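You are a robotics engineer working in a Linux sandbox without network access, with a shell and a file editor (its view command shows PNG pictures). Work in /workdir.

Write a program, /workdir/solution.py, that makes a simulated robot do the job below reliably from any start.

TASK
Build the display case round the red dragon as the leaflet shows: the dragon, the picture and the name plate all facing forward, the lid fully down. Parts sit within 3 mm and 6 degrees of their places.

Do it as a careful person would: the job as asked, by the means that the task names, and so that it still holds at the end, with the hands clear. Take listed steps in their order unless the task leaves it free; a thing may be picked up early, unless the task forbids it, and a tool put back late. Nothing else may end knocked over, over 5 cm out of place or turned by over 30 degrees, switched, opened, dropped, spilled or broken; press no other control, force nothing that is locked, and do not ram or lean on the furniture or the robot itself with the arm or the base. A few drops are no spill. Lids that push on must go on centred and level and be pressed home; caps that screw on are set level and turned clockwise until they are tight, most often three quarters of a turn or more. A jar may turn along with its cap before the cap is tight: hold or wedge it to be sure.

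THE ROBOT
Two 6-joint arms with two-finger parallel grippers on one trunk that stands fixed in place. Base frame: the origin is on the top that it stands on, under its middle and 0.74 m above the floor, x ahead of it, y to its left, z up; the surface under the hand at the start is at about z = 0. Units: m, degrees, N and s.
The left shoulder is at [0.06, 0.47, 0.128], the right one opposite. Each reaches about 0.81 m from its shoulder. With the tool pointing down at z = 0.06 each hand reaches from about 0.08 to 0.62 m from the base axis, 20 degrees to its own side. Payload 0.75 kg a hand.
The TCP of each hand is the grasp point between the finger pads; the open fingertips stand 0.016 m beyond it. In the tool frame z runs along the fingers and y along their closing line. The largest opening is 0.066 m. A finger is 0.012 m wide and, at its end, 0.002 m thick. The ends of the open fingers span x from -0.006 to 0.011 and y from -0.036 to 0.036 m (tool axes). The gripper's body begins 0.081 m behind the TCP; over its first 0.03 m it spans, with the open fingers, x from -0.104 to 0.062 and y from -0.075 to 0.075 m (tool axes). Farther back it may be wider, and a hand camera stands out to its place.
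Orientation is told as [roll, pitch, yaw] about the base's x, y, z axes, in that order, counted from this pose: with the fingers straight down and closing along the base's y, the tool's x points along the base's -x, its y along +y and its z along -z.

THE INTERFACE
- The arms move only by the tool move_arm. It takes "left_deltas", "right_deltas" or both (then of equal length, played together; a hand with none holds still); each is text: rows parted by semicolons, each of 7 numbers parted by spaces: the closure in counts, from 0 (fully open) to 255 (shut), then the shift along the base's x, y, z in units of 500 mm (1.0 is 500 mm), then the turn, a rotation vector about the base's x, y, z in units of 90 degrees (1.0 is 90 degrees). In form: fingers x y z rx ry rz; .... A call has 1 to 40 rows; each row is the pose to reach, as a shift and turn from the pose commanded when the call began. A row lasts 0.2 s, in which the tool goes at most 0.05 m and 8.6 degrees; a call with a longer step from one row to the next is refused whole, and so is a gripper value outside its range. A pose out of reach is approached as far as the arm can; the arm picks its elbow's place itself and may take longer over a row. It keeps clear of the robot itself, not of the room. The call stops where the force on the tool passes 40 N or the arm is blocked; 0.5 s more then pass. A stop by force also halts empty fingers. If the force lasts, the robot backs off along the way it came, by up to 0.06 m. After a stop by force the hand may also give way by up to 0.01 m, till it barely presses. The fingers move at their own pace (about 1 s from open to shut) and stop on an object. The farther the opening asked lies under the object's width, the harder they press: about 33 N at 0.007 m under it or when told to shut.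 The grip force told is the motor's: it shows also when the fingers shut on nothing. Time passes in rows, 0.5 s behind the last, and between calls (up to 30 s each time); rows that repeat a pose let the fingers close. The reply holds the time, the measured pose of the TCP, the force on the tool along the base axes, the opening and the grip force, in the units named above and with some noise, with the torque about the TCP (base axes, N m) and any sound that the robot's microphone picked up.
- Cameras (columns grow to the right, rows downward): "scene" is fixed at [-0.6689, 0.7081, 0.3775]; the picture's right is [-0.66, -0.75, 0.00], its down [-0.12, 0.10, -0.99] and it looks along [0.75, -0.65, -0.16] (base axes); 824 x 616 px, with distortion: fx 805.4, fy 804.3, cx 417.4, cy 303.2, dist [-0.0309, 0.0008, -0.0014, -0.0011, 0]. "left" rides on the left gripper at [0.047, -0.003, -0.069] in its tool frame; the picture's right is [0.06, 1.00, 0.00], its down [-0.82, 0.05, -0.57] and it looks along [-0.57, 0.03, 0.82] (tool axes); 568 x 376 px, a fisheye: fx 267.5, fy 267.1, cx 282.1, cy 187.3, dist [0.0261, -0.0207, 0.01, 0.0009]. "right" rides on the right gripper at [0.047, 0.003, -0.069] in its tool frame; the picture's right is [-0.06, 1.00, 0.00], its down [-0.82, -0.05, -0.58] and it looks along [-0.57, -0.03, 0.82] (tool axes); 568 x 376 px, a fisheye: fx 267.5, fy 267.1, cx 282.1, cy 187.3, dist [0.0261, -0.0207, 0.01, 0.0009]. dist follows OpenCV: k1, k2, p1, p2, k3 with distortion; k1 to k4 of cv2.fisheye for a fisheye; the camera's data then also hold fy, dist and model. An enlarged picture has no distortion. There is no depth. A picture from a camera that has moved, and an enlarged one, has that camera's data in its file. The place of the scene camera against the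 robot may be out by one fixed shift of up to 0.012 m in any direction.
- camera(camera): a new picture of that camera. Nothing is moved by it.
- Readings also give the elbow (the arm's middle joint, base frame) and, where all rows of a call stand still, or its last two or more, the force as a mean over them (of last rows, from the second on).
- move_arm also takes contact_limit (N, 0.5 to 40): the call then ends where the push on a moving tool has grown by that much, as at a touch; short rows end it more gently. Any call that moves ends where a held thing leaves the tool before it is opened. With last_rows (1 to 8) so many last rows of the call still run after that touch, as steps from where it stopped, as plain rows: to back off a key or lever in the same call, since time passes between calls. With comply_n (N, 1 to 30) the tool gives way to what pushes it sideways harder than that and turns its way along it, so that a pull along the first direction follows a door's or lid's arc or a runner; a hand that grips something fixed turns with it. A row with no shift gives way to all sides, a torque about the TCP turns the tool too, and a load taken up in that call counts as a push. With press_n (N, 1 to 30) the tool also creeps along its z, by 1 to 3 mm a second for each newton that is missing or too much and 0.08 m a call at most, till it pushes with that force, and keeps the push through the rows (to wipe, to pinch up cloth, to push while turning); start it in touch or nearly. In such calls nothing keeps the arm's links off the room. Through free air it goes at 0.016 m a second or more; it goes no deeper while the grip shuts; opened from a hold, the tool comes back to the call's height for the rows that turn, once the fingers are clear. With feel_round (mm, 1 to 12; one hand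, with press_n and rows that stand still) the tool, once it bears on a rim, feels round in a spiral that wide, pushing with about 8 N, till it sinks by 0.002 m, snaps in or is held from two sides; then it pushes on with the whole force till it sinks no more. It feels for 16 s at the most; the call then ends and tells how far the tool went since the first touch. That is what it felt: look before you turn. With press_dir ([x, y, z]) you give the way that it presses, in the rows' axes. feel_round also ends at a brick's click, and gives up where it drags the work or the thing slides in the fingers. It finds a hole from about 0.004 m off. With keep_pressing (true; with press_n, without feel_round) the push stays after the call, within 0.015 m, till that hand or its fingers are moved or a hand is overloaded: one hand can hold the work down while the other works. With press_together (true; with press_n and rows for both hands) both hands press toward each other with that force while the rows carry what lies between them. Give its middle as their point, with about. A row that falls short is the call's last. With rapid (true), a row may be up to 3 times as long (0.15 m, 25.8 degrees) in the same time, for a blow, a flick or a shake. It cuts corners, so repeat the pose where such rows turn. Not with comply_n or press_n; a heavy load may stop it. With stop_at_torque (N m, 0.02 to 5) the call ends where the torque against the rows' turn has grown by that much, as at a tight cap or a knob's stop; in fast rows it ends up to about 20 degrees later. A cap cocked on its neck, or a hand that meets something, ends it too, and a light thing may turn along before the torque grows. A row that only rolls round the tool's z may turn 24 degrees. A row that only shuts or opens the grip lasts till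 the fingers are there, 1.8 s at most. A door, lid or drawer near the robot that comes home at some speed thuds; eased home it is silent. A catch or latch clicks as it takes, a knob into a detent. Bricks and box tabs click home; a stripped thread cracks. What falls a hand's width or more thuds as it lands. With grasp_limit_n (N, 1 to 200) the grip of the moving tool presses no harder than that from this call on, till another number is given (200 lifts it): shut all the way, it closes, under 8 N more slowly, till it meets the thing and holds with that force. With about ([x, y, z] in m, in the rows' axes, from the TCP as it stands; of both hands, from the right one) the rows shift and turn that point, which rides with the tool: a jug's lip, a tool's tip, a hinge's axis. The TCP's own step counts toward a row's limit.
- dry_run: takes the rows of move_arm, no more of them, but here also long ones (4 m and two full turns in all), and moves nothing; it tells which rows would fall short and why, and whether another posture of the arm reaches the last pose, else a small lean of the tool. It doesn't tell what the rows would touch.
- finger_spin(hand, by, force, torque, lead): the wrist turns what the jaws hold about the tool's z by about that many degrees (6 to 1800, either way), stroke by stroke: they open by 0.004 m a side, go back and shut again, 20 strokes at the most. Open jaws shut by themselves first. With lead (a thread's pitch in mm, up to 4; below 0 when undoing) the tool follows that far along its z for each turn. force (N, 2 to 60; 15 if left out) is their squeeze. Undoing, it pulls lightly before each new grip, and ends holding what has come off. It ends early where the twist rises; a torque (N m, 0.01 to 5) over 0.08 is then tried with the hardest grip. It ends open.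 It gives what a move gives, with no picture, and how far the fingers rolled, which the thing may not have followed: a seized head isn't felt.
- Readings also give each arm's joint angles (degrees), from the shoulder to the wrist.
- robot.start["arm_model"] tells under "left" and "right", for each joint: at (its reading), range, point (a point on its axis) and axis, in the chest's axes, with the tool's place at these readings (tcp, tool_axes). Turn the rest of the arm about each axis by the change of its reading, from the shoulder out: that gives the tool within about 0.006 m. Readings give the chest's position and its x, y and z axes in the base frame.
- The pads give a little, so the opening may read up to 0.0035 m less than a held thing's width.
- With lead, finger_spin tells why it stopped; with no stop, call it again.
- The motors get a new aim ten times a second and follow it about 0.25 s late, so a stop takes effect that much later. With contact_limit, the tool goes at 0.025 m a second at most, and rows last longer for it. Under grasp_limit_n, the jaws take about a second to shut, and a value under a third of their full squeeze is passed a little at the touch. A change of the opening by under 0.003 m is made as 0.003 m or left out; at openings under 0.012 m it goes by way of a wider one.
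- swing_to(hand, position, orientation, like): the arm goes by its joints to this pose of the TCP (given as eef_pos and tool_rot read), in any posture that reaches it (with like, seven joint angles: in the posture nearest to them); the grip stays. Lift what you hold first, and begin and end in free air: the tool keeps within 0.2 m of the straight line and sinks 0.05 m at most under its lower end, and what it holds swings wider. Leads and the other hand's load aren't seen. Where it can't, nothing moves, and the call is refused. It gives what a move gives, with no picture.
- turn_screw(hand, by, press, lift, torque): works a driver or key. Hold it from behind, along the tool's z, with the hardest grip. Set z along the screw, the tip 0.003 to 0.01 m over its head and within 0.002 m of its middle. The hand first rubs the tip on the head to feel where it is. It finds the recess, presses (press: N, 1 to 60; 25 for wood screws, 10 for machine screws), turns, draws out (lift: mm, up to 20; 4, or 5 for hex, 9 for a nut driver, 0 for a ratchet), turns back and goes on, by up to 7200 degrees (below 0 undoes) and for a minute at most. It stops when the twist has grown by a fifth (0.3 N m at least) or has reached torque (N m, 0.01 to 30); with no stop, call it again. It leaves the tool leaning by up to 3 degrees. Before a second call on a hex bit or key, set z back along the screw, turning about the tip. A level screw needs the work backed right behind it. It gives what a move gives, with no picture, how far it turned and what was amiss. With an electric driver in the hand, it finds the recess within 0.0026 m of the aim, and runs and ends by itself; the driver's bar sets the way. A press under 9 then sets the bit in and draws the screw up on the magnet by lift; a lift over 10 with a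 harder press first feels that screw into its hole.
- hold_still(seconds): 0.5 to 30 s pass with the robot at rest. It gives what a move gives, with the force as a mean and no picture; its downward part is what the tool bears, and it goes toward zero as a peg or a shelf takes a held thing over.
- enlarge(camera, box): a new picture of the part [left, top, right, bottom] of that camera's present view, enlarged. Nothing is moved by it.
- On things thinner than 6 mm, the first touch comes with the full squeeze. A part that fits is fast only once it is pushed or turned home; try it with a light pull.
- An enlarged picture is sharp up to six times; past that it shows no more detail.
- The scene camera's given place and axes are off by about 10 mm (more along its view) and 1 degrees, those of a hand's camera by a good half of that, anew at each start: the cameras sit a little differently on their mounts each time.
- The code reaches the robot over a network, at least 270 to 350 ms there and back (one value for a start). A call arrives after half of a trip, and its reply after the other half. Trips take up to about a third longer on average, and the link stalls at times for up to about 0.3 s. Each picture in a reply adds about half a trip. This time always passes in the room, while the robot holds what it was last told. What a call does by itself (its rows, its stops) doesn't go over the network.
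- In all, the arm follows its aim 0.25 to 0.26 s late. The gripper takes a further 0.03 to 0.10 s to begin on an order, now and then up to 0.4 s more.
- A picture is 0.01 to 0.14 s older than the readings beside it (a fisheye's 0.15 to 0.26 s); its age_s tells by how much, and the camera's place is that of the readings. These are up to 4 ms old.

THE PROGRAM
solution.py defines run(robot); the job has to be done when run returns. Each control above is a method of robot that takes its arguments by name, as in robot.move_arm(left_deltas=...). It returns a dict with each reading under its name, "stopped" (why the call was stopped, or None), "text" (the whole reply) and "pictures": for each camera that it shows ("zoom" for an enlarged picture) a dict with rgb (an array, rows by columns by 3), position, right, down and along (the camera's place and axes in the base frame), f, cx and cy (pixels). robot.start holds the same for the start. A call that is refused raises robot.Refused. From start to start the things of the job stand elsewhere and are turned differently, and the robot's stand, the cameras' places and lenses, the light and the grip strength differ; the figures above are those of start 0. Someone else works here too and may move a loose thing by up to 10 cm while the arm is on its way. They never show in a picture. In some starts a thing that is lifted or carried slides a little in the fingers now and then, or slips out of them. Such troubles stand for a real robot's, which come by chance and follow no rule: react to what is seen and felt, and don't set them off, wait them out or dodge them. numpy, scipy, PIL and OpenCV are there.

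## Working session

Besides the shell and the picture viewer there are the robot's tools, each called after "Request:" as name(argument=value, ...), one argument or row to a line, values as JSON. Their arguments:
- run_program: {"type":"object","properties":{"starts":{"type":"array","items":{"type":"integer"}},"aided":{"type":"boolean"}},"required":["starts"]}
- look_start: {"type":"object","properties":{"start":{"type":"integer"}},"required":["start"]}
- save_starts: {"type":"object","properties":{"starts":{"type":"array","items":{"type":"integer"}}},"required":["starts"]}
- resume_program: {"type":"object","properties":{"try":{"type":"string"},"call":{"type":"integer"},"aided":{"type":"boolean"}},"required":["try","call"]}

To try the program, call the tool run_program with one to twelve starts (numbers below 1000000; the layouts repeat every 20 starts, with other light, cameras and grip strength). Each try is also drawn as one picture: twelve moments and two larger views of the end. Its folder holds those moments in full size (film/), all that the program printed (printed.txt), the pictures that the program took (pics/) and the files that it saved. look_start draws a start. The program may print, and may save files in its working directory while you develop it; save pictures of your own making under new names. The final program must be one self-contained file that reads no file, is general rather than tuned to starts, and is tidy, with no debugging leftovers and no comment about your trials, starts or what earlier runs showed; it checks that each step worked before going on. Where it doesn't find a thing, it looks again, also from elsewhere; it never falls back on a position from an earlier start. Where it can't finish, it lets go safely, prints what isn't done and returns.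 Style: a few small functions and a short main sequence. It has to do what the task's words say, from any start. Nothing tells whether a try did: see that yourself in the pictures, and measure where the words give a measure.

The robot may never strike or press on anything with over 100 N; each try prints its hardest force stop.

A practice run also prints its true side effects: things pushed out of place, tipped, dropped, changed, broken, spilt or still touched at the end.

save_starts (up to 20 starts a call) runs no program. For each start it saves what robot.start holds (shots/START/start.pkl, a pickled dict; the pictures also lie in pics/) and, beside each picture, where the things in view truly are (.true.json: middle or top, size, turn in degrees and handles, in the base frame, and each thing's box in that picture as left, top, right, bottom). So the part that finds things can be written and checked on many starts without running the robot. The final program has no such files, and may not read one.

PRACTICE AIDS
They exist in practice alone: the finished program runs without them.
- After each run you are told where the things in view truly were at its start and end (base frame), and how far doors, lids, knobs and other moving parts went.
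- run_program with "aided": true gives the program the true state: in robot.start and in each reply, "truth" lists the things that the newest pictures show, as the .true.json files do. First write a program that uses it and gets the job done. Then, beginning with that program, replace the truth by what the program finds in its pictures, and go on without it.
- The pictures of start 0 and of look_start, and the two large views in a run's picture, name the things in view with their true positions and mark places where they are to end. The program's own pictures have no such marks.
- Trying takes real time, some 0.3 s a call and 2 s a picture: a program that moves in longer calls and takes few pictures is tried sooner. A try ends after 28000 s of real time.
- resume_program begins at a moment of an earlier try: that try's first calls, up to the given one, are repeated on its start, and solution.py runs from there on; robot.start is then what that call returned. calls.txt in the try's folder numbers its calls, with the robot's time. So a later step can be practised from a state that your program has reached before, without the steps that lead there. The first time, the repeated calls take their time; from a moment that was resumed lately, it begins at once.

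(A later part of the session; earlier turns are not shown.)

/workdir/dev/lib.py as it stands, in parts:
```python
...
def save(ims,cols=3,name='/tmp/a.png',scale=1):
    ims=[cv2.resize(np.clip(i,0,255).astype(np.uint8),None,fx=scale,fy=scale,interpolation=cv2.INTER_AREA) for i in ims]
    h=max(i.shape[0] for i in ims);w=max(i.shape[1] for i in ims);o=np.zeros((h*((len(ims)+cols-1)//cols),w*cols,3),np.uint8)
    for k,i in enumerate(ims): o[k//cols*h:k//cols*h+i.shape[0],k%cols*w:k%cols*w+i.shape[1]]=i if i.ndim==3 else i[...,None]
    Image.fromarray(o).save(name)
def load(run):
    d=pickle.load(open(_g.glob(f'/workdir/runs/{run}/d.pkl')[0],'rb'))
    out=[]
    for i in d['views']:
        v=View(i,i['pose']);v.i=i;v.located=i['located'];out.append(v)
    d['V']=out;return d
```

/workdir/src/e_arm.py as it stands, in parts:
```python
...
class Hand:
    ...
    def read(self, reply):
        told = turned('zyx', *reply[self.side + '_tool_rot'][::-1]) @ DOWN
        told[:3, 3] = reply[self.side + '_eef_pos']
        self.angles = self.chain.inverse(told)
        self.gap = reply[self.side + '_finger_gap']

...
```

```bash
cd /workdir && ls && wc -l src/*.py dev/*.py && cat src/a_head.py src/b_world.py src/c_view.py
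```

```text
dev
pics
runs
shots
solution.py
src
start0
   72 src/a_head.py
   50 src/b_world.py
  134 src/c_view.py
  219 src/e_arm.py
  104 src/f_plan.py
   45 dev/base0.py
   48 dev/collect.py
   15 dev/lib.py
   13 dev/tile.py
   68 dev/vt.py
  768 total
"""Build the display case round the red dragon.

The hand cameras locate themselves on the cutting mat's grid, which calibrates each arm as it works.
Poses are 4x4 matrices in the mat's frame: origin on the table under the mat's middle, x away from
the robot, z up. Every part's own frame is upright and faces -x once the part is in its place.
"""
import itertools

import cv2
import numpy as np
from numpy.linalg import inv, norm
from scipy import ndimage
from scipy.spatial.transform import Rotation

MM = 0.001
DEG = np.pi / 180


class Failed(Exception):
    """A step didn't work."""


# ---------------------------------------------------------------- poses

def rigid(shift=(0, 0, 0), turn=(0, 0, 0)):
    """Poses from shifts and rotation vectors."""
    shift, turn = np.broadcast_arrays(np.asarray(shift, float), np.asarray(turn, float))
    pose = np.zeros(shift.shape[:-1] + (4, 4))
    pose[..., :3, :3] = Rotation.from_rotvec(turn.reshape(-1, 3).copy()).as_matrix().reshape(turn.shape + (3,))
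    pose[..., :3, 3] = shift
    pose[..., 3, 3] = 1
    return pose


def turned(axes, *degrees):
    """A turn about the named axes, the leftmost outermost."""
    return rigid(turn=Rotation.from_euler(axes.upper(), [degrees], degrees=True).as_rotvec()[0])


def raised(pose, height):
    return rigid((0, 0, height)) @ pose


def offset(pose, origin):
    """Shift and rotation vector that lead from origin to pose."""
    turn = pose[..., :3, :3] @ np.swapaxes(origin[..., :3, :3], -1, -2)
    vector = Rotation.from_matrix(turn.reshape(-1, 3, 3)).as_rotvec().reshape(turn.shape[:-1])
    return np.concatenate([pose[..., :3, 3] - origin[..., :3, 3], vector], -1)


def nudged(pose, step):
    """The pose after a shift and a turn about its own origin."""
    step = np.asarray(step, float)
    moved = rigid(turn=step[..., 3:]) @ pose
    moved[..., :3, 3] = pose[..., :3, 3] + step[..., :3]
    return moved


def carry(pose, points):
    """Points given in a pose's frame, seen from outside it."""
    return points @ np.swapaxes(pose[..., :3, :3], -1, -2) + pose[..., None, :3, 3]


def unit(vectors):
    return vectors / np.maximum(norm(vectors, axis=-1, keepdims=True), 1e-12)


def tilt(pose):
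    """Angle between a pose's z axis and straight up."""
    return np.arccos(np.clip(pose[..., 2, 2], -1, 1))


# ---------------------------------------------------------------- the kit and the robot's bulk

MAT_HALF, MAT_TOP = np.array([140, 290]) * MM, 8 * MM
GRID, BOLD_LINE = 10 * MM, np.array([29.85, 29.77]) * MM
DECK, POST_TOP, CASE_X, GROOVE = 38 * MM, 138 * MM, 10 * MM, 49.5 * MM
DOWN = turned('y', 180)


def block(low, high, frame=np.eye(4), rounding=0):
    """An obstacle: a box between two corners (mm), grown by a rounding."""
    low, high = np.array(low) * MM, np.array(high) * MM
    return inv(frame @ rigid((low + high) / 2)), (high - low) / 2, rounding * MM


GROUND = [block((-2000, -2000, -100), (2000, 2000, 0)), block((-140, -290, -9), (140, 290, 8)),
          block((-82, -64, 0), (74, 64, 38))]
FURNITURE = [block((3.5 + x, y - 6.5, 0), (16.5 + x, y + 6.5, 138)) for x in (-49, 49) for y in (-49, 49)] + [
    block((-99, 150, 0), (99, 220, 32)), block((-80, -245, 0), (-60, -205, 14)),
    block((0, -300, -20), (150, 300, 310), rigid((0.155, 0, 0)) @ turned('y', 25))]


def robot_blocks(base):
    """The robot's mast and the feet of its arms."""
    mast = base @ rigid((0.008, 0, 0.09)) @ turned('y', -18.3)
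    foot = [block((-17, -42, 0), (17, 42, 62), base @ turned('z', angle)) for angle in (0, 45, 90, 135)]
    arms = [block((-130, y, 0), (60, y, 30), base, 100) for y in (-470, 470)]
    return foot + arms + [block((0, 0, 0), (0, 0, 800), mast, 18), block((0, 0, 0), (0, 0, 75), base, 34)]


def hand_balls(gap):
    """Balls (x, y, z, radius) that fill the gripper, in the tool's frame."""
    balls = [(50, 0, -78, 16), (30, 0, -88, 8), (-90, 0, -118, 29), (-55, 0, -122, 24), (-12, 0, -115, 30),
             (0, 0, -150, 36), (0, 0, -195, 38)]
    balls += [(x, y, -88, 15) for x in (-11, 9) for y in range(-64, 65, 16)]
    for z, width, radius in ((14, 6, 2), (9, 8, 3), (2, 11, 4.5), (-7, 14, 6.5), (-17, 18, 8.5),
                             (-29, 22, 10), (-48, 29, 12), (-65, 23, 12)):
        balls += [(x * (width - radius), y * (gap / MM / 2 + radius), z, radius) for x in (-1, 1) for y in (-1, 1)]
    return np.array(balls) * MM


def clearance(poses, balls, blocks):
    """For each pose, the least distance from the balls that it carries to the blocks."""
    least = np.full(poses.shape[:-2], np.inf)
    for into, half, rounding in blocks:
        out = abs(carry(into @ poses, balls[:, :3])) - half
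        distance = norm(np.maximum(out, 0), axis=-1) + np.minimum(out.max(-1), 0)
        least = np.minimum(least, (distance - balls[:, 3]).min(-1) - rounding)
    return least


# ---------------------------------------------------------------- pictures

NEAR_VIEW, WIDE_VIEW = (142, 0, 426, 188), (71, 0, 497, 282)


def camera_pose(picture):
    axes = np.array([picture['right'], picture['down'], picture['along']]).T
    return rigid(picture['position'], Rotation.from_matrix(axes).as_rotvec())


class View:
    """An undistorted picture and the pose of its camera."""

    def __init__(self, picture, pose):
        self.rgb = picture['rgb'].astype(np.float32)
        self.log = np.log(cv2.GaussianBlur(self.rgb, (0, 0), 1.0) + 6)
        self.focal, self.centre = picture['f'], np.array([picture['cx'], picture['cy']])
        self.pose = pose

    def project(self, points):
        local = (points - self.pose[:3, 3]) @ self.pose[:3, :3]
        return self.centre + self.focal * local[..., :2] / np.maximum(local[..., 2:], 5 * MM)

    def rays(self, pixels):
        """Lines of sight in the camera's frame."""
        flat = (pixels - self.centre) / self.focal
        return np.concatenate([flat, np.ones_like(flat[..., :1])], -1)

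    def on_level(self, pixels, height):
        rays = self.rays(pixels) @ self.pose[:3, :3].T
        return self.pose[:3, 3] + rays * (height - self.pose[2, 3]) / np.minimum(rays[..., 2:], -1e-3)

    def shows(self, pixels, border=2):
        return ((pixels >= border) & (pixels < np.array(self.rgb.shape[1::-1]) - 1 - border)).all(-1)

    def teal(self):
        red, green, blue = np.moveaxis(self.log, -1, 0)
        return (green - red > 0.18) & (blue - red > 0.1) & (abs(blue - green) < 0.3)


def sample(image, pixels):
    """Interpolated values at a 2-D array of pixels."""
    return cv2.remap(image, pixels.astype(np.float32), None, cv2.INTER_LINEAR, borderMode=cv2.BORDER_REPLICATE)


def grid_marks(view):
    """Points on the mat's lines: their rays, the mat axis that each one fixes, and their contrast."""
    mat = cv2.morphologyEx(view.teal().astype(np.uint8), cv2.MORPH_CLOSE, np.ones((5, 5)))
    mat = cv2.erode(mat, np.ones((9, 9)), borderValue=0) > 0
    if mat.sum() < 4000:
        raise Failed('the mat is not in view')
    grey = cv2.GaussianBlur(np.log(view.rgb @ np.float32([0.5, 0.35, 0.15]) + 10), (0, 0), 1.3)
    gy, gx = np.gradient(grey)
    (gxy, gxx), gyy = np.gradient(gx), np.gradient(gy, axis=0)
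    spread = np.hypot((gxx - gyy) / 2, gxy)
    ridge = np.maximum(spread - (gxx + gyy) / 2, 1e-6)
    angle = np.arctan2(*(cv2.GaussianBlur(part * ridge, (0, 0), 2) for part in (-2 * gxy, gyy - gxx))) / 2
    across = np.stack([np.cos(angle), np.sin(angle)], -1)
    crest = (gx * across[..., 0] + gy * across[..., 1]) / ridge
    found = mat & (abs(crest) < 0.55) & (ridge > 1.5 * np.median(spread[mat])) & (spread > 0.3 * ridge)
    pixels = np.argwhere(found)[:, ::-1] + crest[found, None] * across[found]
    spots = view.on_level(pixels, MAT_TOP)
    run = abs(view.on_level(pixels + across[found] @ [[0, 1], [-1, 0]], MAT_TOP) - spots)[:, :2]
    good = (run.min(1) < 0.45 * run.max(1)) & (unit(spots - view.pose[:3, 3])[:, 2] < -0.4)
    axis = run.argmin(1)[good]
    if np.bincount(axis, minlength=2).min() < 100:
        raise Failed('too few of the mat\'s lines are in view')
    return view.rays(pixels[good]), axis, ridge[found][good]


def search_grid(guess, rays, axis, weight, doubt):
    """The camera pose near the guess, up to whole squares, that makes the marks most periodic."""
    height = guess[2, 3] - MAT_TOP
    scales = height + np.arange(-0.2 * doubt, 0.2 * doubt, 1.5 * MM)
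    shears = np.arange(-1.5 * doubt * height, 1.5 * doubt * height, 1.5 * MM)
    groups = [group[::len(group) // 500 + 1] for group in (np.flatnonzero(axis == k) for k in (0, 1))]
    best, pose = 0, guess
    for lean in itertools.product(np.arange(-doubt, doubt + 1e-6, 1.25 * DEG), repeat=2):
        leaning, waves = nudged(guess, (0, 0, 0, *lean, 0)), []
        for k, group in enumerate(groups):
            sight = rays[group] @ leaning[:3, :3].T
            phase = 2j * np.pi / GRID * sight[:, :2] / sight[:, 2:]
            share = weight[group] / weight[group].sum()
            waves.append(np.exp(np.outer(scales, phase[:, k])) * share
                         @ np.exp(np.outer(phase[:, 1 - k], shears * (2 * k - 1))))
        power = abs(waves[0]) + abs(waves[1])
        if power.max() > best:
            best, (i, j) = power.max(), np.unravel_index(power.argmax(), power.shape)
            pose = rigid(turn=(0, 0, np.arctan2(shears[j], scales[i]))) @ leaning
            pose[:2, 3] = np.angle([wave[i, j] for wave in waves]) * GRID / (2 * np.pi)
            pose[2, 3] = np.hypot(scales[i], shears[j]) + MAT_TOP
    return pose


def locate_camera(view, doubt):
    """The camera's pose from the mat's grid, and the root of its information matrix."""
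    rays, axis, contrast = grid_marks(view)
    weight = np.minimum(contrast / np.percentile(contrast, 80), 1) ** 2
    pose = search_grid(view.pose, rays, axis, weight, doubt)
    for scale in np.array([2, 2, 1.5, 1, 1, 0.7, 0.5, 0.4, 0.3, 0.3]) * MM:
        sight, height = rays @ pose[:3, :3].T, pose[2, 3] - MAT_TOP
        slope = -sight[np.arange(len(axis)), axis] / sight[:, 2]
        place = (pose[axis, 3] + height * slope) / GRID
        miss = (place - place.round()) * GRID
        by_shift = np.eye(3)[axis] + np.outer(slope, (0, 0, 1))
        jacobian = np.hstack([by_shift, np.cross(sight, by_shift) * -height / sight[:, 2:]])
        weighted = jacobian.T * weight * unit(sight)[:, 2] ** 2 / (1 + (miss / scale) ** 2) ** 2
        pose = nudged(pose, -np.linalg.solve(weighted @ jacobian, weighted @ miss))
    on_line = abs(miss) < 0.8 * MM
    for k in (0, 1):
        mine = on_line & (axis == k)
        line = place[mine].round().astype(int) % 5
        boldness = np.bincount(line, contrast[mine], 5) / (np.bincount(line, minlength=5) + 5)
        if weight[mine].sum() < 0.7 * weight[axis == k].sum() or boldness.max() < 1.2 * np.sort(boldness)[-2]:
            raise Failed('the mat\'s grid is unclear')
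        pose[k, 3] += BOLD_LINE[k] - GRID * boldness.argmax()
        pose[k, 3] += 5 * GRID * np.round((view.pose[k, 3] - pose[k, 3]) / (5 * GRID))
    return pose, np.linalg.cholesky(weighted @ jacobian).T / (2 * MM)


def mat_middle(view):
    """Where the mat's outline best covers the teal in a view."""
    cell = 4 * MM
    x, y = np.meshgrid(np.arange(-0.5, 0.5, cell), np.arange(-0.8, 0.8, cell), indexing='ij')
    spots = np.stack([x + view.pose[0, 3], y + view.pose[1, 3], np.full_like(x, MAT_TOP)], -1)
    pixels = view.project(spots)
    table = (view.log[..., 0] - view.log[..., 2] > 0.15) & (view.rgb[..., 0] > 90)
    votes = sample(view.teal() - np.float32(0.5) * table, pixels) * view.shows(pixels)
    cover = ndimage.uniform_filter(votes, (2 * MAT_HALF / cell).round().astype(int), mode='constant')
    if cover.max() < 0.1:
        raise Failed('the mat is not in view')
    return spots.reshape(-1, 3)[cover.argmax()] * (1, 1, 0)
```

```bash
cd /workdir && cat src/e_arm.py src/f_plan.py
```

```text
# ---------------------------------------------------------------- the arms

JOINTS = [0, 1, 3, 4, 5, 6]
FRICTION = np.array([0.27, 0.45, 0.4, 0.1, 0.15, 0.3]) * DEG
SAG = np.array([0, 1.8, 1.4, 1.4, 1.4, 0]) * DEG
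FULL_GAP = 66 * MM


class Chain:
    """Kinematics of one arm in the robot's base frame; joint angles may be stacked."""

    def __init__(self, model, chest):
        self.points = np.array(model['point'])[JOINTS] + chest
        self.axes = unit(np.array(model['axis'])[JOINTS])
        self.limits = np.radians(model['range'])[JOINTS]
        self.tool = rigid(np.add(model['tcp'], chest),
                          Rotation.from_matrix(np.transpose(model['tool_axes'])).as_rotvec())
        links = self.links(-np.radians(model['at'])[JOINTS])
        self.points = carry(links, self.points[:, None])[:, 0]
        self.axes = np.einsum('nij,nj->ni', links[:, :3, :3], self.axes)
        self.tool = links[-1] @ self.tool

    def links(self, angles):
        moves = rigid(self.points, angles[..., None] * self.axes) @ rigid(-self.points)
        for k in range(1, 6):
            moves[..., k, :, :] = moves[..., k - 1, :, :] @ moves[..., k, :, :]
        return moves

    def forward(self, angles):
        return self.links(angles)[..., -1, :, :] @ self.tool

    def levers(self, angles):
        """The lever arm of the hand's weight about each joint."""
        links = self.links(angles)
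        weight = carry(links[..., -1, :, :] @ self.tool, np.array([[0, 0, -0.12]]))
        axes = np.einsum('...nij,nj->...ni', links[..., :3, :3], self.axes)
        return np.cross(weight - carry(links, self.points[:, None])[..., 0, :], axes)[..., 2]

    def inverse(self, poses):
        """Joint angles, elbow up; a pose out of reach gets an elbow angle beyond its limit."""
        def angle(k, old, new):
            axis = self.axes[k]
            return np.arctan2(np.cross(old, new) @ axis, (old * new).sum(-1) - (old @ axis) * (new @ axis))

        def wrist_now():
            return carry(self.links(angles)[..., 2, :, :], self.points[4:5])[..., 0, :] - self.points[1]

        moves = poses @ inv(self.tool)
        wrist = carry(moves, self.points[4:5])[..., 0, :] - self.points[1]
        upper, fore = self.points[2] - self.points[1], self.points[4] - self.points[2]
        cosine = ((wrist ** 2).sum(-1) - upper @ upper - fore @ fore) / (2 * norm(upper) * norm(fore))
        angles = np.zeros(poses.shape[:-2] + (6,))
        angles[..., 2] = np.arccos(np.clip(cosine, -1, 1)) - angle(2, upper, fore)
        ahead = np.cross(self.axes[1], (0, 0, 1))
        in_plane = ahead * norm(wrist[..., :2], axis=-1, keepdims=True) + wrist * (0, 0, 1)
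        angles[..., 1] = angle(1, wrist_now(), in_plane)
        angles[..., 0] = angle(0, ahead, wrist)
        rest = (inv(self.links(angles)[..., 2, :, :]) @ moves)[..., :3, :3]
        roll = self.axes[3] * np.sign(self.axes[3] @ self.axes[5])
        angles[..., 4] = np.arccos(np.clip(rest @ self.axes[5] @ roll, -1, 1))
        angles[..., 3] = angle(3, np.cross(self.axes[4], self.axes[5]), rest @ self.axes[5])
        rest = (inv(self.links(angles)[..., 4, :, :]) @ moves)[..., :3, :3]
        angles[..., 5] = angle(5, self.axes[4], rest @ self.axes[4])
        return angles

    def slack(self, angles):
        """How far the joints are from their limits, a straight elbow and a straight wrist."""
        low = np.maximum(self.limits[:, 0], np.radians([-175, -104, 30, -120, 12, -175]))
        return np.minimum(angles - low, self.limits[:, 1] - angles).min(-1) - 3 * DEG


class Calibration:
    """Where a hand truly is: errors of the base, the joints' zeros, their flex and the camera's mount."""
    SPREAD = np.r_[[30 * MM] * 3, [1 * DEG] * 3, [3 * DEG] * 6, [1.5 * DEG] * 6, [4 * MM] * 3, [0.5 * DEG] * 3]

    def __init__(self, chain, eye):
        self.chain, self.nominal_eye = chain, eye
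        self.base = np.eye(4)
        self.errors, self.prior, self.stiffness = np.zeros(24), np.zeros(24), np.diag(1 / self.SPREAD)
        self.fixes = []

    def eye(self, errors=None):
        """The camera's pose in the tool's frame."""
        return nudged(self.nominal_eye, (self.errors if errors is None else errors)[18:])

    def stand(self, errors):
        return self.base @ rigid(errors[:3], errors[3:6])

    def tool(self, angles, errors=None):
        errors = self.errors if errors is None else errors
        return self.stand(errors) @ self.chain.forward(
            angles + errors[6:12] + errors[12:18] * self.chain.levers(angles))

    def angles(self, poses):
        bent = self.chain.inverse(inv(self.stand(self.errors)) @ poses)
        return bent - self.errors[6:12] - self.errors[12:18] * self.chain.levers(bent - self.errors[6:12])

    def add(self, angles, camera, information):
        """Refit to one more located camera pose; fixes from like postures count most."""
        self.fixes.append((angles, camera, inv(information.T @ information)))
        postures, cameras, spreads = map(np.array, zip(*self.fixes))
        distance = 0.1 + np.minimum(norm(postures - angles, axis=1) * 3, 1)
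        distance[:-1] += 0.2
        spreads = spreads + distance[:, None, None] ** 2 * np.diag(np.repeat([0.4 * MM, 0.1 * DEG], 3) ** 2)
        whiten = inv(np.linalg.cholesky(spreads))

        def misfit(errors):
            miss = offset(self.tool(postures, errors) @ self.eye(errors), cameras)
            return np.r_[(whiten @ miss[..., None]).ravel(), self.stiffness @ (errors - self.prior)]

        for _ in range(3):
            now = misfit(self.errors)
            slopes = np.array([misfit(self.errors + step) - now for step in np.eye(24) * 1e-5]).T / 1e-5
            self.errors = self.errors - np.linalg.lstsq(slopes, now, rcond=None)[0]


class Hand:
    """One arm with its gripper and camera, steered by true poses in the mat's frame."""

    def __init__(self, robot, side):
        self.robot, self.side = robot, side
        self.chain = Chain(robot.start['arm_model'][side], np.array(robot.start['chest position']))
        self.read(robot.start)
        at_start = self.chain.forward(np.radians(robot.start['arm_model'][side]['at'])[JOINTS])
        self.model = Calibration(self.chain, inv(at_start) @ camera_pose(robot.start['pictures'][side]))
        self.lens = robot.start['pictures'][side]
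        self.opening = FULL_GAP
        self.forget_command()

    def read(self, reply):
        told = turned('zyx', *reply[self.side + '_tool_rot'][::-1]) @ DOWN
        told[:3, 3] = reply[self.side + '_eef_pos']
        self.angles = self.chain.inverse(told)
        self.gap = reply[self.side + '_finger_gap']

    def forget_command(self):
        self.drift = np.zeros(6)
        self.command = self.aim(self.angles)

    def aim(self, angles):
        """The pose to command so that the soft, sticking joints come to rest at these angles."""
        return self.chain.forward(angles + FRICTION * self.drift - SAG * self.chain.levers(angles))

    @property
    def pose(self):
        return self.model.tool(self.angles)

    def play(self, path, free=True):
        """Move through joint angles, one row each; in free air the miss corrects later commands."""
        aims = []
        for before, angles in zip([self.angles, *path], path):
            self.drift = np.clip(self.drift + (angles - before) / (0.05 * DEG), -1, 1)
            aims.append(self.aim(angles))
        for first in range(0, len(aims), 40):
            self.send(np.array(aims[first:first + 40]))
        if free:
            miss = offset(self.chain.forward(self.angles), self.chain.forward(path[-1]))
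            self.command = nudged(self.command, miss * (1 if norm(miss[:3]) > 2 * MM else 0.6))

    def send(self, aims, **options):
        closure = 255 * (1 - self.opening / FULL_GAP)
        rows = offset(aims, self.command) / np.repeat([0.5, 90 * DEG], 3)
        text = '; '.join(' '.join([f'{closure:.0f}'] + [f'{value:.6f}' for value in row]) for row in rows)
        reply = self.robot.move_arm(**{self.side + '_deltas': text}, **options)
        self.read(reply)
        self.command = aims[-1]
        if reply['stopped']:
            self.forget_command()
            raise Failed(f'the {self.side} arm was stopped: {reply["stopped"]}')

    def fingers(self, opening, force=200):
        self.opening = opening
        self.send(self.command[None], grasp_limit_n=force)

    def between(self, start, end, step):
        """Joint angles from start to end, in steps that move the tool no farther than given."""
        shares = np.linspace(0, 1, 9)[:, None]
        poses = self.chain.forward(start + shares * (end - start))
        moves = offset(poses[1:], poses[:-1]) * 8
        count = int(max(norm(moves[:, :3], axis=1).max() / step, norm(moves[:, 3:], axis=1).max() / (6.5 * DEG))) + 1
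        return list(np.linspace(start, end, count + 1)[1:])

    def straight(self, start, end, step):
        """Joint angles along a straight line between two poses."""
        move = offset(end, start)
        count = int(max(norm(move[:3]) / step, norm(move[3:]) / (6 * DEG))) + 1
        path = self.model.angles(nudged(start, np.linspace(0, move, count + 1)[1:]))
        if self.chain.slack(path).min() < -2.5 * DEG:
            raise Failed(f'the {self.side} arm cannot reach that far')
        return list(path)

    def slide(self, goal, step=15 * MM, free=True):
        self.play(self.straight(self.pose, goal, step), free)

    def look(self, box=NEAR_VIEW):
        picture = self.robot.enlarge(camera=self.side, box=[int(edge) for edge in box])['pictures']['zoom']
        self.angles = self.chain.inverse(camera_pose(picture) @ inv(self.model.nominal_eye))
        return View(picture, self.pose @ self.model.eye())

    def look_at(self, point, radius):
        """An enlarged view of a ball round a point."""
        x, y, z = carry(inv(self.pose @ self.model.eye()), point[None])[0]
        middle = unit(np.array([x, y])) * np.arctan2(np.hypot(x, y), z) * self.lens['f']
        half = np.clip(self.lens['f'] * radius / norm((x, y, z)), 45, 140) * np.array([1, 0.66])
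        middle = np.clip(middle + (self.lens['cx'], self.lens['cy']), half, self.lens['rgb'].shape[1::-1] - half)
        return self.look((*(middle - half), *(middle + half)))

    def fix(self, box=NEAR_VIEW):
        """Look, and calibrate on the mat's grid if it shows; view.located tells whether it did."""
        view = self.look(box)
        try:
            view.pose, information = locate_camera(view, (2.5 if len(self.model.fixes) > 2 else 8.75) * DEG)
            self.model.add(self.angles, view.pose, information)
            view.pose, view.located = self.pose @ self.model.eye(), True
        except Failed:
            view.located = False
        return view


# ---------------------------------------------------------------- getting about

class Bench:
    """Both hands and what is known of the parts."""

    def __init__(self, robot):
        self.hands = [Hand(robot, 'left'), Hand(robot, 'right')]
        self.parts = []

    def blocks(self, hand, without=None):
        parts = [part.block() for part in self.parts if part.pose is not None and part is not without]
        return FURNITURE + robot_blocks(hand.model.base) + parts

    def other(self, hand):
        return self.hands[hand is self.hands[0]]


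def routes(hand, goal):
    """Ways to a pose: straight up, across by the joints, and straight down, the lowest first."""
    here = hand.pose
    for level in (0, 0.12, 0.16, 0.19, 0.22, 0.25, 0.28):
        for rise, fall in ((level, level), (level, level - 0.04), (level - 0.04, level)):
            tops = [raised(pose, max(height - pose[2, 3], 0)) for pose, height in ((here, rise), (goal, fall))]
            try:
                up, down = hand.straight(here, tops[0], 25 * MM), hand.straight(tops[1], goal, 25 * MM)
            except Failed:
                continue
            yield np.array(up + hand.between(up[-1], hand.model.angles(tops[1]), 35 * MM) + down)


def travel(bench, hand, goal, load=None):
    """Bring a hand, and the part it holds, to a pose without touching anything."""
    balls = hand_balls(max(hand.gap, hand.opening))
    if load is not None:
        balls = np.vstack([balls, load.balls_in_hand()])
    blocks = GROUND + bench.blocks(hand, load)
    ends = np.array([hand.pose, goal])
    end_room = clearance(ends, balls, blocks)
    best, best_path = -8 * MM, None
    for path in routes(hand, goal):
        if hand.chain.slack(path).min() < -2.5 * DEG:
            continue
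        poses = hand.model.tool(np.linspace(np.vstack([hand.angles, path[:-1]]), path, 3, endpoint=False))
        away = norm(poses[..., None, :2, 3] - ends[:, :2, 3], axis=-1)
        wanted = np.minimum((end_room - 2 * MM + 0.3 * away).min(-1), 15 * MM)
        spare = (clearance(poses, balls, blocks) - wanted).min()
        if spare > best:
            best, best_path = spare, path
        if spare >= 0:
            break
    if best_path is None:
        raise Failed(f'the {hand.side} arm has no free way')
    hand.play(best_path)


def park(bench, hand):
    """Move a hand out to its own side."""
    goal = hand.model.tool(np.radians([5, -22, 102, 0, 100, 5]))
    if norm(goal[:3, 3] - hand.pose[:3, 3]) > 30 * MM:
        travel(bench, hand, goal)


def find_mat(hand):
    """Tie a hand's calibration to the mat, from high above the table."""
    inward = 1 if hand.side == 'right' else -1
    for x, y in ((0.27, 0.17), (0.33, 0.2), (0.2, 0.15), (0.28, 0.32)):
        above = hand.chain.inverse(rigid((x, -inward * y, 0.26)) @ DOWN)
        hand.play(hand.between(hand.angles, above, 35 * MM))
        try:
            wide = hand.look((0, 0, *hand.lens['rgb'].shape[1::-1]))
            near = hand.look()
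            wide.pose, information = locate_camera(near, 8.75 * DEG)
            middle = np.round(mat_middle(wide) / (5 * GRID)) * 5 * GRID
        except Failed:
            continue
        camera = rigid(-middle) @ wide.pose
        hand.model.base = rigid((camera[:3, 3] - near.pose[:3, 3]) * (1, 1, 0))
        hand.model.add(hand.angles, camera, information)
        return
    raise Failed('the work board was not found')


def view_from(bench, hand, point, distance, slant=0, bearing=None):
    """Put the hand's camera at about this distance from a point, off the vertical by slant (degrees)."""
    eye = hand.model.eye()
    sight = unit(eye[:3, :3] @ (0, -0.62, 1))
    grid = np.array(list(itertools.product((1, 1.15, 1.35), (slant, slant + 12, abs(slant - 12), slant + 25),
                                           range(0, 360, 20), range(0, 360, 20))), float)
    scale, lean, side, yaw = grid.T
    flat = np.stack([-np.sin(side * DEG), np.cos(side * DEG), 0 * side], -1)
    poses = rigid(point, flat * lean[:, None] * DEG) @ rigid(turn=np.outer(yaw * DEG, (0, 0, 1))) @ DOWN
    poses = poses @ rigid(-eye[:3, 3] - np.outer(distance * scale, sight))
    angles = hand.model.angles(poses)
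    cost = 3 * scale + abs(lean - slant) / 15 + 0.4 * norm(angles - hand.angles, axis=1)
    if bearing is not None:
        cost += 3 * (1 - np.cos((side - bearing) * DEG))
    usable = np.flatnonzero(hand.chain.slack(angles) > 2 * DEG)
    usable = usable[clearance(poses[usable], hand_balls(hand.opening), GROUND + bench.blocks(hand)) > 20 * MM]
    for k in usable[np.argsort(cost[usable])][:1]:
        travel(bench, hand, poses[k])
        return hand.fix()
    raise Failed(f'the {hand.side} camera cannot look there')
```

```bash
cd /workdir && cat dev/lib.py dev/collect.py dev/tile.py; ls runs
```

```text
import glob as _g, pickle, sys, time
for _f in sorted(_g.glob('/workdir/src/*.py')): exec(compile(open(_f).read(),_f,'exec'))
from PIL import Image
np.set_printoptions(precision=2,suppress=True,linewidth=200)
def save(ims,cols=3,name='/tmp/a.png',scale=1):
    ims=[cv2.resize(np.clip(i,0,255).astype(np.uint8),None,fx=scale,fy=scale,interpolation=cv2.INTER_AREA) for i in ims]
    h=max(i.shape[0] for i in ims);w=max(i.shape[1] for i in ims);o=np.zeros((h*((len(ims)+cols-1)//cols),w*cols,3),np.uint8)
    for k,i in enumerate(ims): o[k//cols*h:k//cols*h+i.shape[0],k%cols*w:k%cols*w+i.shape[1]]=i if i.ndim==3 else i[...,None]
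    Image.fromarray(o).save(name)
def load(run):
    d=pickle.load(open(_g.glob(f'/workdir/runs/{run}/d.pkl')[0],'rb'))
    out=[]
    for i in d['views']:
        v=View(i,i['pose']);v.i=i;v.located=i['located'];out.append(v)
    d['V']=out;return d
import pickle
class Thing:
    def __init__(s,t): s.pose=rigid(t['centre']);s.t=t
    def block(s):
        h=np.array([3,48,50] if 'pane' in s.t['name'] else [65,65,17] if 'lid' in s.t['name'] else [40,40,45]); return block(-h,h,s.pose)
def run(robot):
    bench=Bench(robot);L,R=bench.hands
    T=robot.start['truth'];B=np.array([t for t in T if t['name']=='work board'][0]['centre'])*[1,1,0]
    rec=[];moves=[];state={'tag':'','truth':{t['name']:t for t in T}}
    enl=robot.enlarge
    for h in bench.hands:
        def look(box=NEAR_VIEW,h=h,orig=h.look):
            v=orig(box);rec.append((v,dict(side=h.side,box=box,angles=h.angles,gap=h.gap,tag=state['tag'],truth=dict(state['truth']))));return v
        h.look=look
        def send(aims,h=h,orig=h.send,**k):
            d=offset(aims[-1],h.command);orig(aims,**k);moves.append((h.side,d,h.drift.copy(),h.angles.copy()))
        h.send=send
    class W:
        def __getattr__(s,n):
            def f(**k):
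                r=getattr(robot,n)(**k);state['truth'].update({t['name']:t for t in r.get('truth',[])})
                for key in r:
                    if 'reach' in key: print(key,r[key])
                return r
            return f
    L.robot=R.robot=W()
    try:
        for t in T:
            if t['name'] in('acrylic pane','backdrop panel','dragon figurine','case lid'): bench.parts.append(Thing(dict(t,centre=t['centre']-B)))
        state['tag']='mat'
        for h in bench.hands: find_mat(h)
        park(bench,R);state['tag']='rack'
        for p,d,s,b in (((0,.185,.05),.22,0,None),((0,.185,.05),.22,25,150),((0,0,.04),.24,10,90)): view_from(bench,L,np.array(p),d,s,b);L.look(WIDE_VIEW)
        park(bench,L)
        state['tag']='survey'
        for p in ((-.07,-.22,0),(.06,-.24,0),(-.1,0,0)): view_from(bench,R,np.array(p),.3);R.look(WIDE_VIEW)
        for n,rad in (('case lid',0),('name plate',.05),('dragon figurine',.06)):
            state['tag']=n
            for s,b in ((0,None),(30,-130),(30,-30)):
                p=state['truth'][n]['centre']-B
                view_from(bench,R,p,.19,s,b)
                if rad: R.look_at(p,rad)
                elif s: break
    except Failed as e: print('FAILED',e)
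    finally:
        print(''.join(str(int(v.located)) for v,i in rec if hasattr(v,'located')),[(np.round((h.model.base[:3,3]+B)*1e3)).tolist() for h in bench.hands])
        pickle.dump(dict(B=B,start={k:v for k,v in robot.start.items() if k!='pictures'},moves=moves,cal={h.side:dict(errors=h.model.errors,fixes=h.model.fixes,eye=h.model.nominal_eye,base=h.model.base) for h in bench.hands},
            views=[dict(i,rgb=v.rgb.astype(np.uint8),f=v.focal,cx=v.centre[0],cy=v.centre[1],pose=v.pose,located=getattr(v,'located',None)) for v,i in rec]),open('d.pkl','wb'))
import sys,numpy as np
from PIL import Image, ImageDraw
# tile.py out cols scale files...
out,cols,sc=sys.argv[1],int(sys.argv[2]),float(sys.argv[3])
ims=[Image.open(f).convert('RGB') for f in sys.argv[4:]]
ims=[i.resize((int(i.width*sc),int(i.height*sc)),Image.LANCZOS) for i in ims]
w=max(i.width for i in ims);h=max(i.height for i in ims)
rows=(len(ims)+cols-1)//cols
o=Image.new('RGB',(w*cols,h*rows))
for k,(i,f) in enumerate(zip(ims,sys.argv[4:])):
    ImageDraw.Draw(i).text((3,3),f.split('/')[-1][:-4],fill=(255,0,255))
    o.paste(i,(k%cols*w,k//cols*h))
o.save(out)
002_start1
003_start6
004_start6
005_start19
005_start9
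006_start3
007_start3
007_start8
008_start0
009_start11
009_start5
010_start0
010_start1
010_start2
010_start3
010_start4
010_start6
010_start7
010_start8
010_start9
011_start10
011_start12
011_start13
011_start14
011_start15
011_start16
011_start17
011_start18
011_start19
```

```bash
cd /workdir && cat > /tmp/t.py <<'E'
exec(open('/workdir/dev/lib.py').read())
d=load('010_start0')
V=d['V']
save([V[k].rgb for k in (4,6,8,11,13,15,16,17,19,21,25,27)],4,scale=0.75)
print(V[0].i['truth'].keys())
for k,t in V[-1].i['truth'].items(): print(t)
E
rm -f /tmp/a.png; python3 /tmp/t.py
```

```text
dict_keys(['dragon figurine', 'name plate', 'backdrop panel', 'acrylic pane', 'case lid', 'case plinth', 'display case leaflet', 'work board'])
{'name': 'dragon figurine', 'centre': [0.143, -0.123, 0.049], 'size': [0.044, 0.044, 0.081], 'yaw': -80.0, 'tilt': 0, 'foot_top_z': [0.008, 0.089]}
{'name': 'name plate', 'centre': [0.194, -0.317, 0.016], 'size': [0.056, 0.007, 0.024], 'yaw': -109.0, 'tilt': 10, 'foot_top_z': [0.0, 0.033]}
{'name': 'backdrop panel', 'centre': [0.329, 0.18, 0.058], 'size': [0.095, 0.003, 0.099], 'yaw': -90.0, 'tilt': 1, 'foot_top_z': [0.008, 0.107]}
{'name': 'acrylic pane', 'centre': [0.149, 0.18, 0.058], 'size': [0.095, 0.003, 0.099], 'yaw': -90.0, 'tilt': 1, 'foot_top_z': [0.008, 0.107]}
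{'name': 'case lid', 'centre': [0.295, -0.19, 0.025], 'size': [0.124, 0.124, 0.033], 'yaw': -90.0, 'tilt': 0, 'foot_top_z': [0.008, 0.041]}
{'name': 'case plinth', 'centre': [0.236, -0.005, 0.073], 'size': [0.128, 0.156, 0.13], 'yaw': -90.0, 'tilt': 0, 'foot_top_z': [0.008, 0.138]}
{'name': 'display case leaflet', 'centre': [0.5, -0.005, 0.133], 'size': [0.42, 0.193, 0.265], 'yaw': -90.0, 'tilt': 0, 'foot_top_z': [0.0, 0.265]}
{'name': 'work board', 'centre': [0.24, -0.005, 0.016], 'size': [0.58, 0.28, 0.032], 'yaw': -90.0, 'tilt': 0, 'foot_top_z': [0.0, 0.032]}
{'name': 'drying capsule', 'centre': [0.125, -0.23, -0.288], 'size': [0.018, 0.018, 0.068], 'yaw': -90.0, 'tilt': 0, 'foot_top_z': [-0.322, -0.254]}
{'name': 'stem cap', 'centre': [0.125, -0.46, -0.308], 'size': [0.036, 0.036, 0.027], 'yaw': -90.0, 'tilt': 0, 'foot_top_z': [-0.322, -0.295]}
{'name': 'lock ring', 'centre': [0.12, -0.35, -0.315], 'size': [0.054, 0.054, 0.014], 'yaw': -90.0, 'tilt': 0, 'foot_top_z': [-0.322, -0.308]}
```

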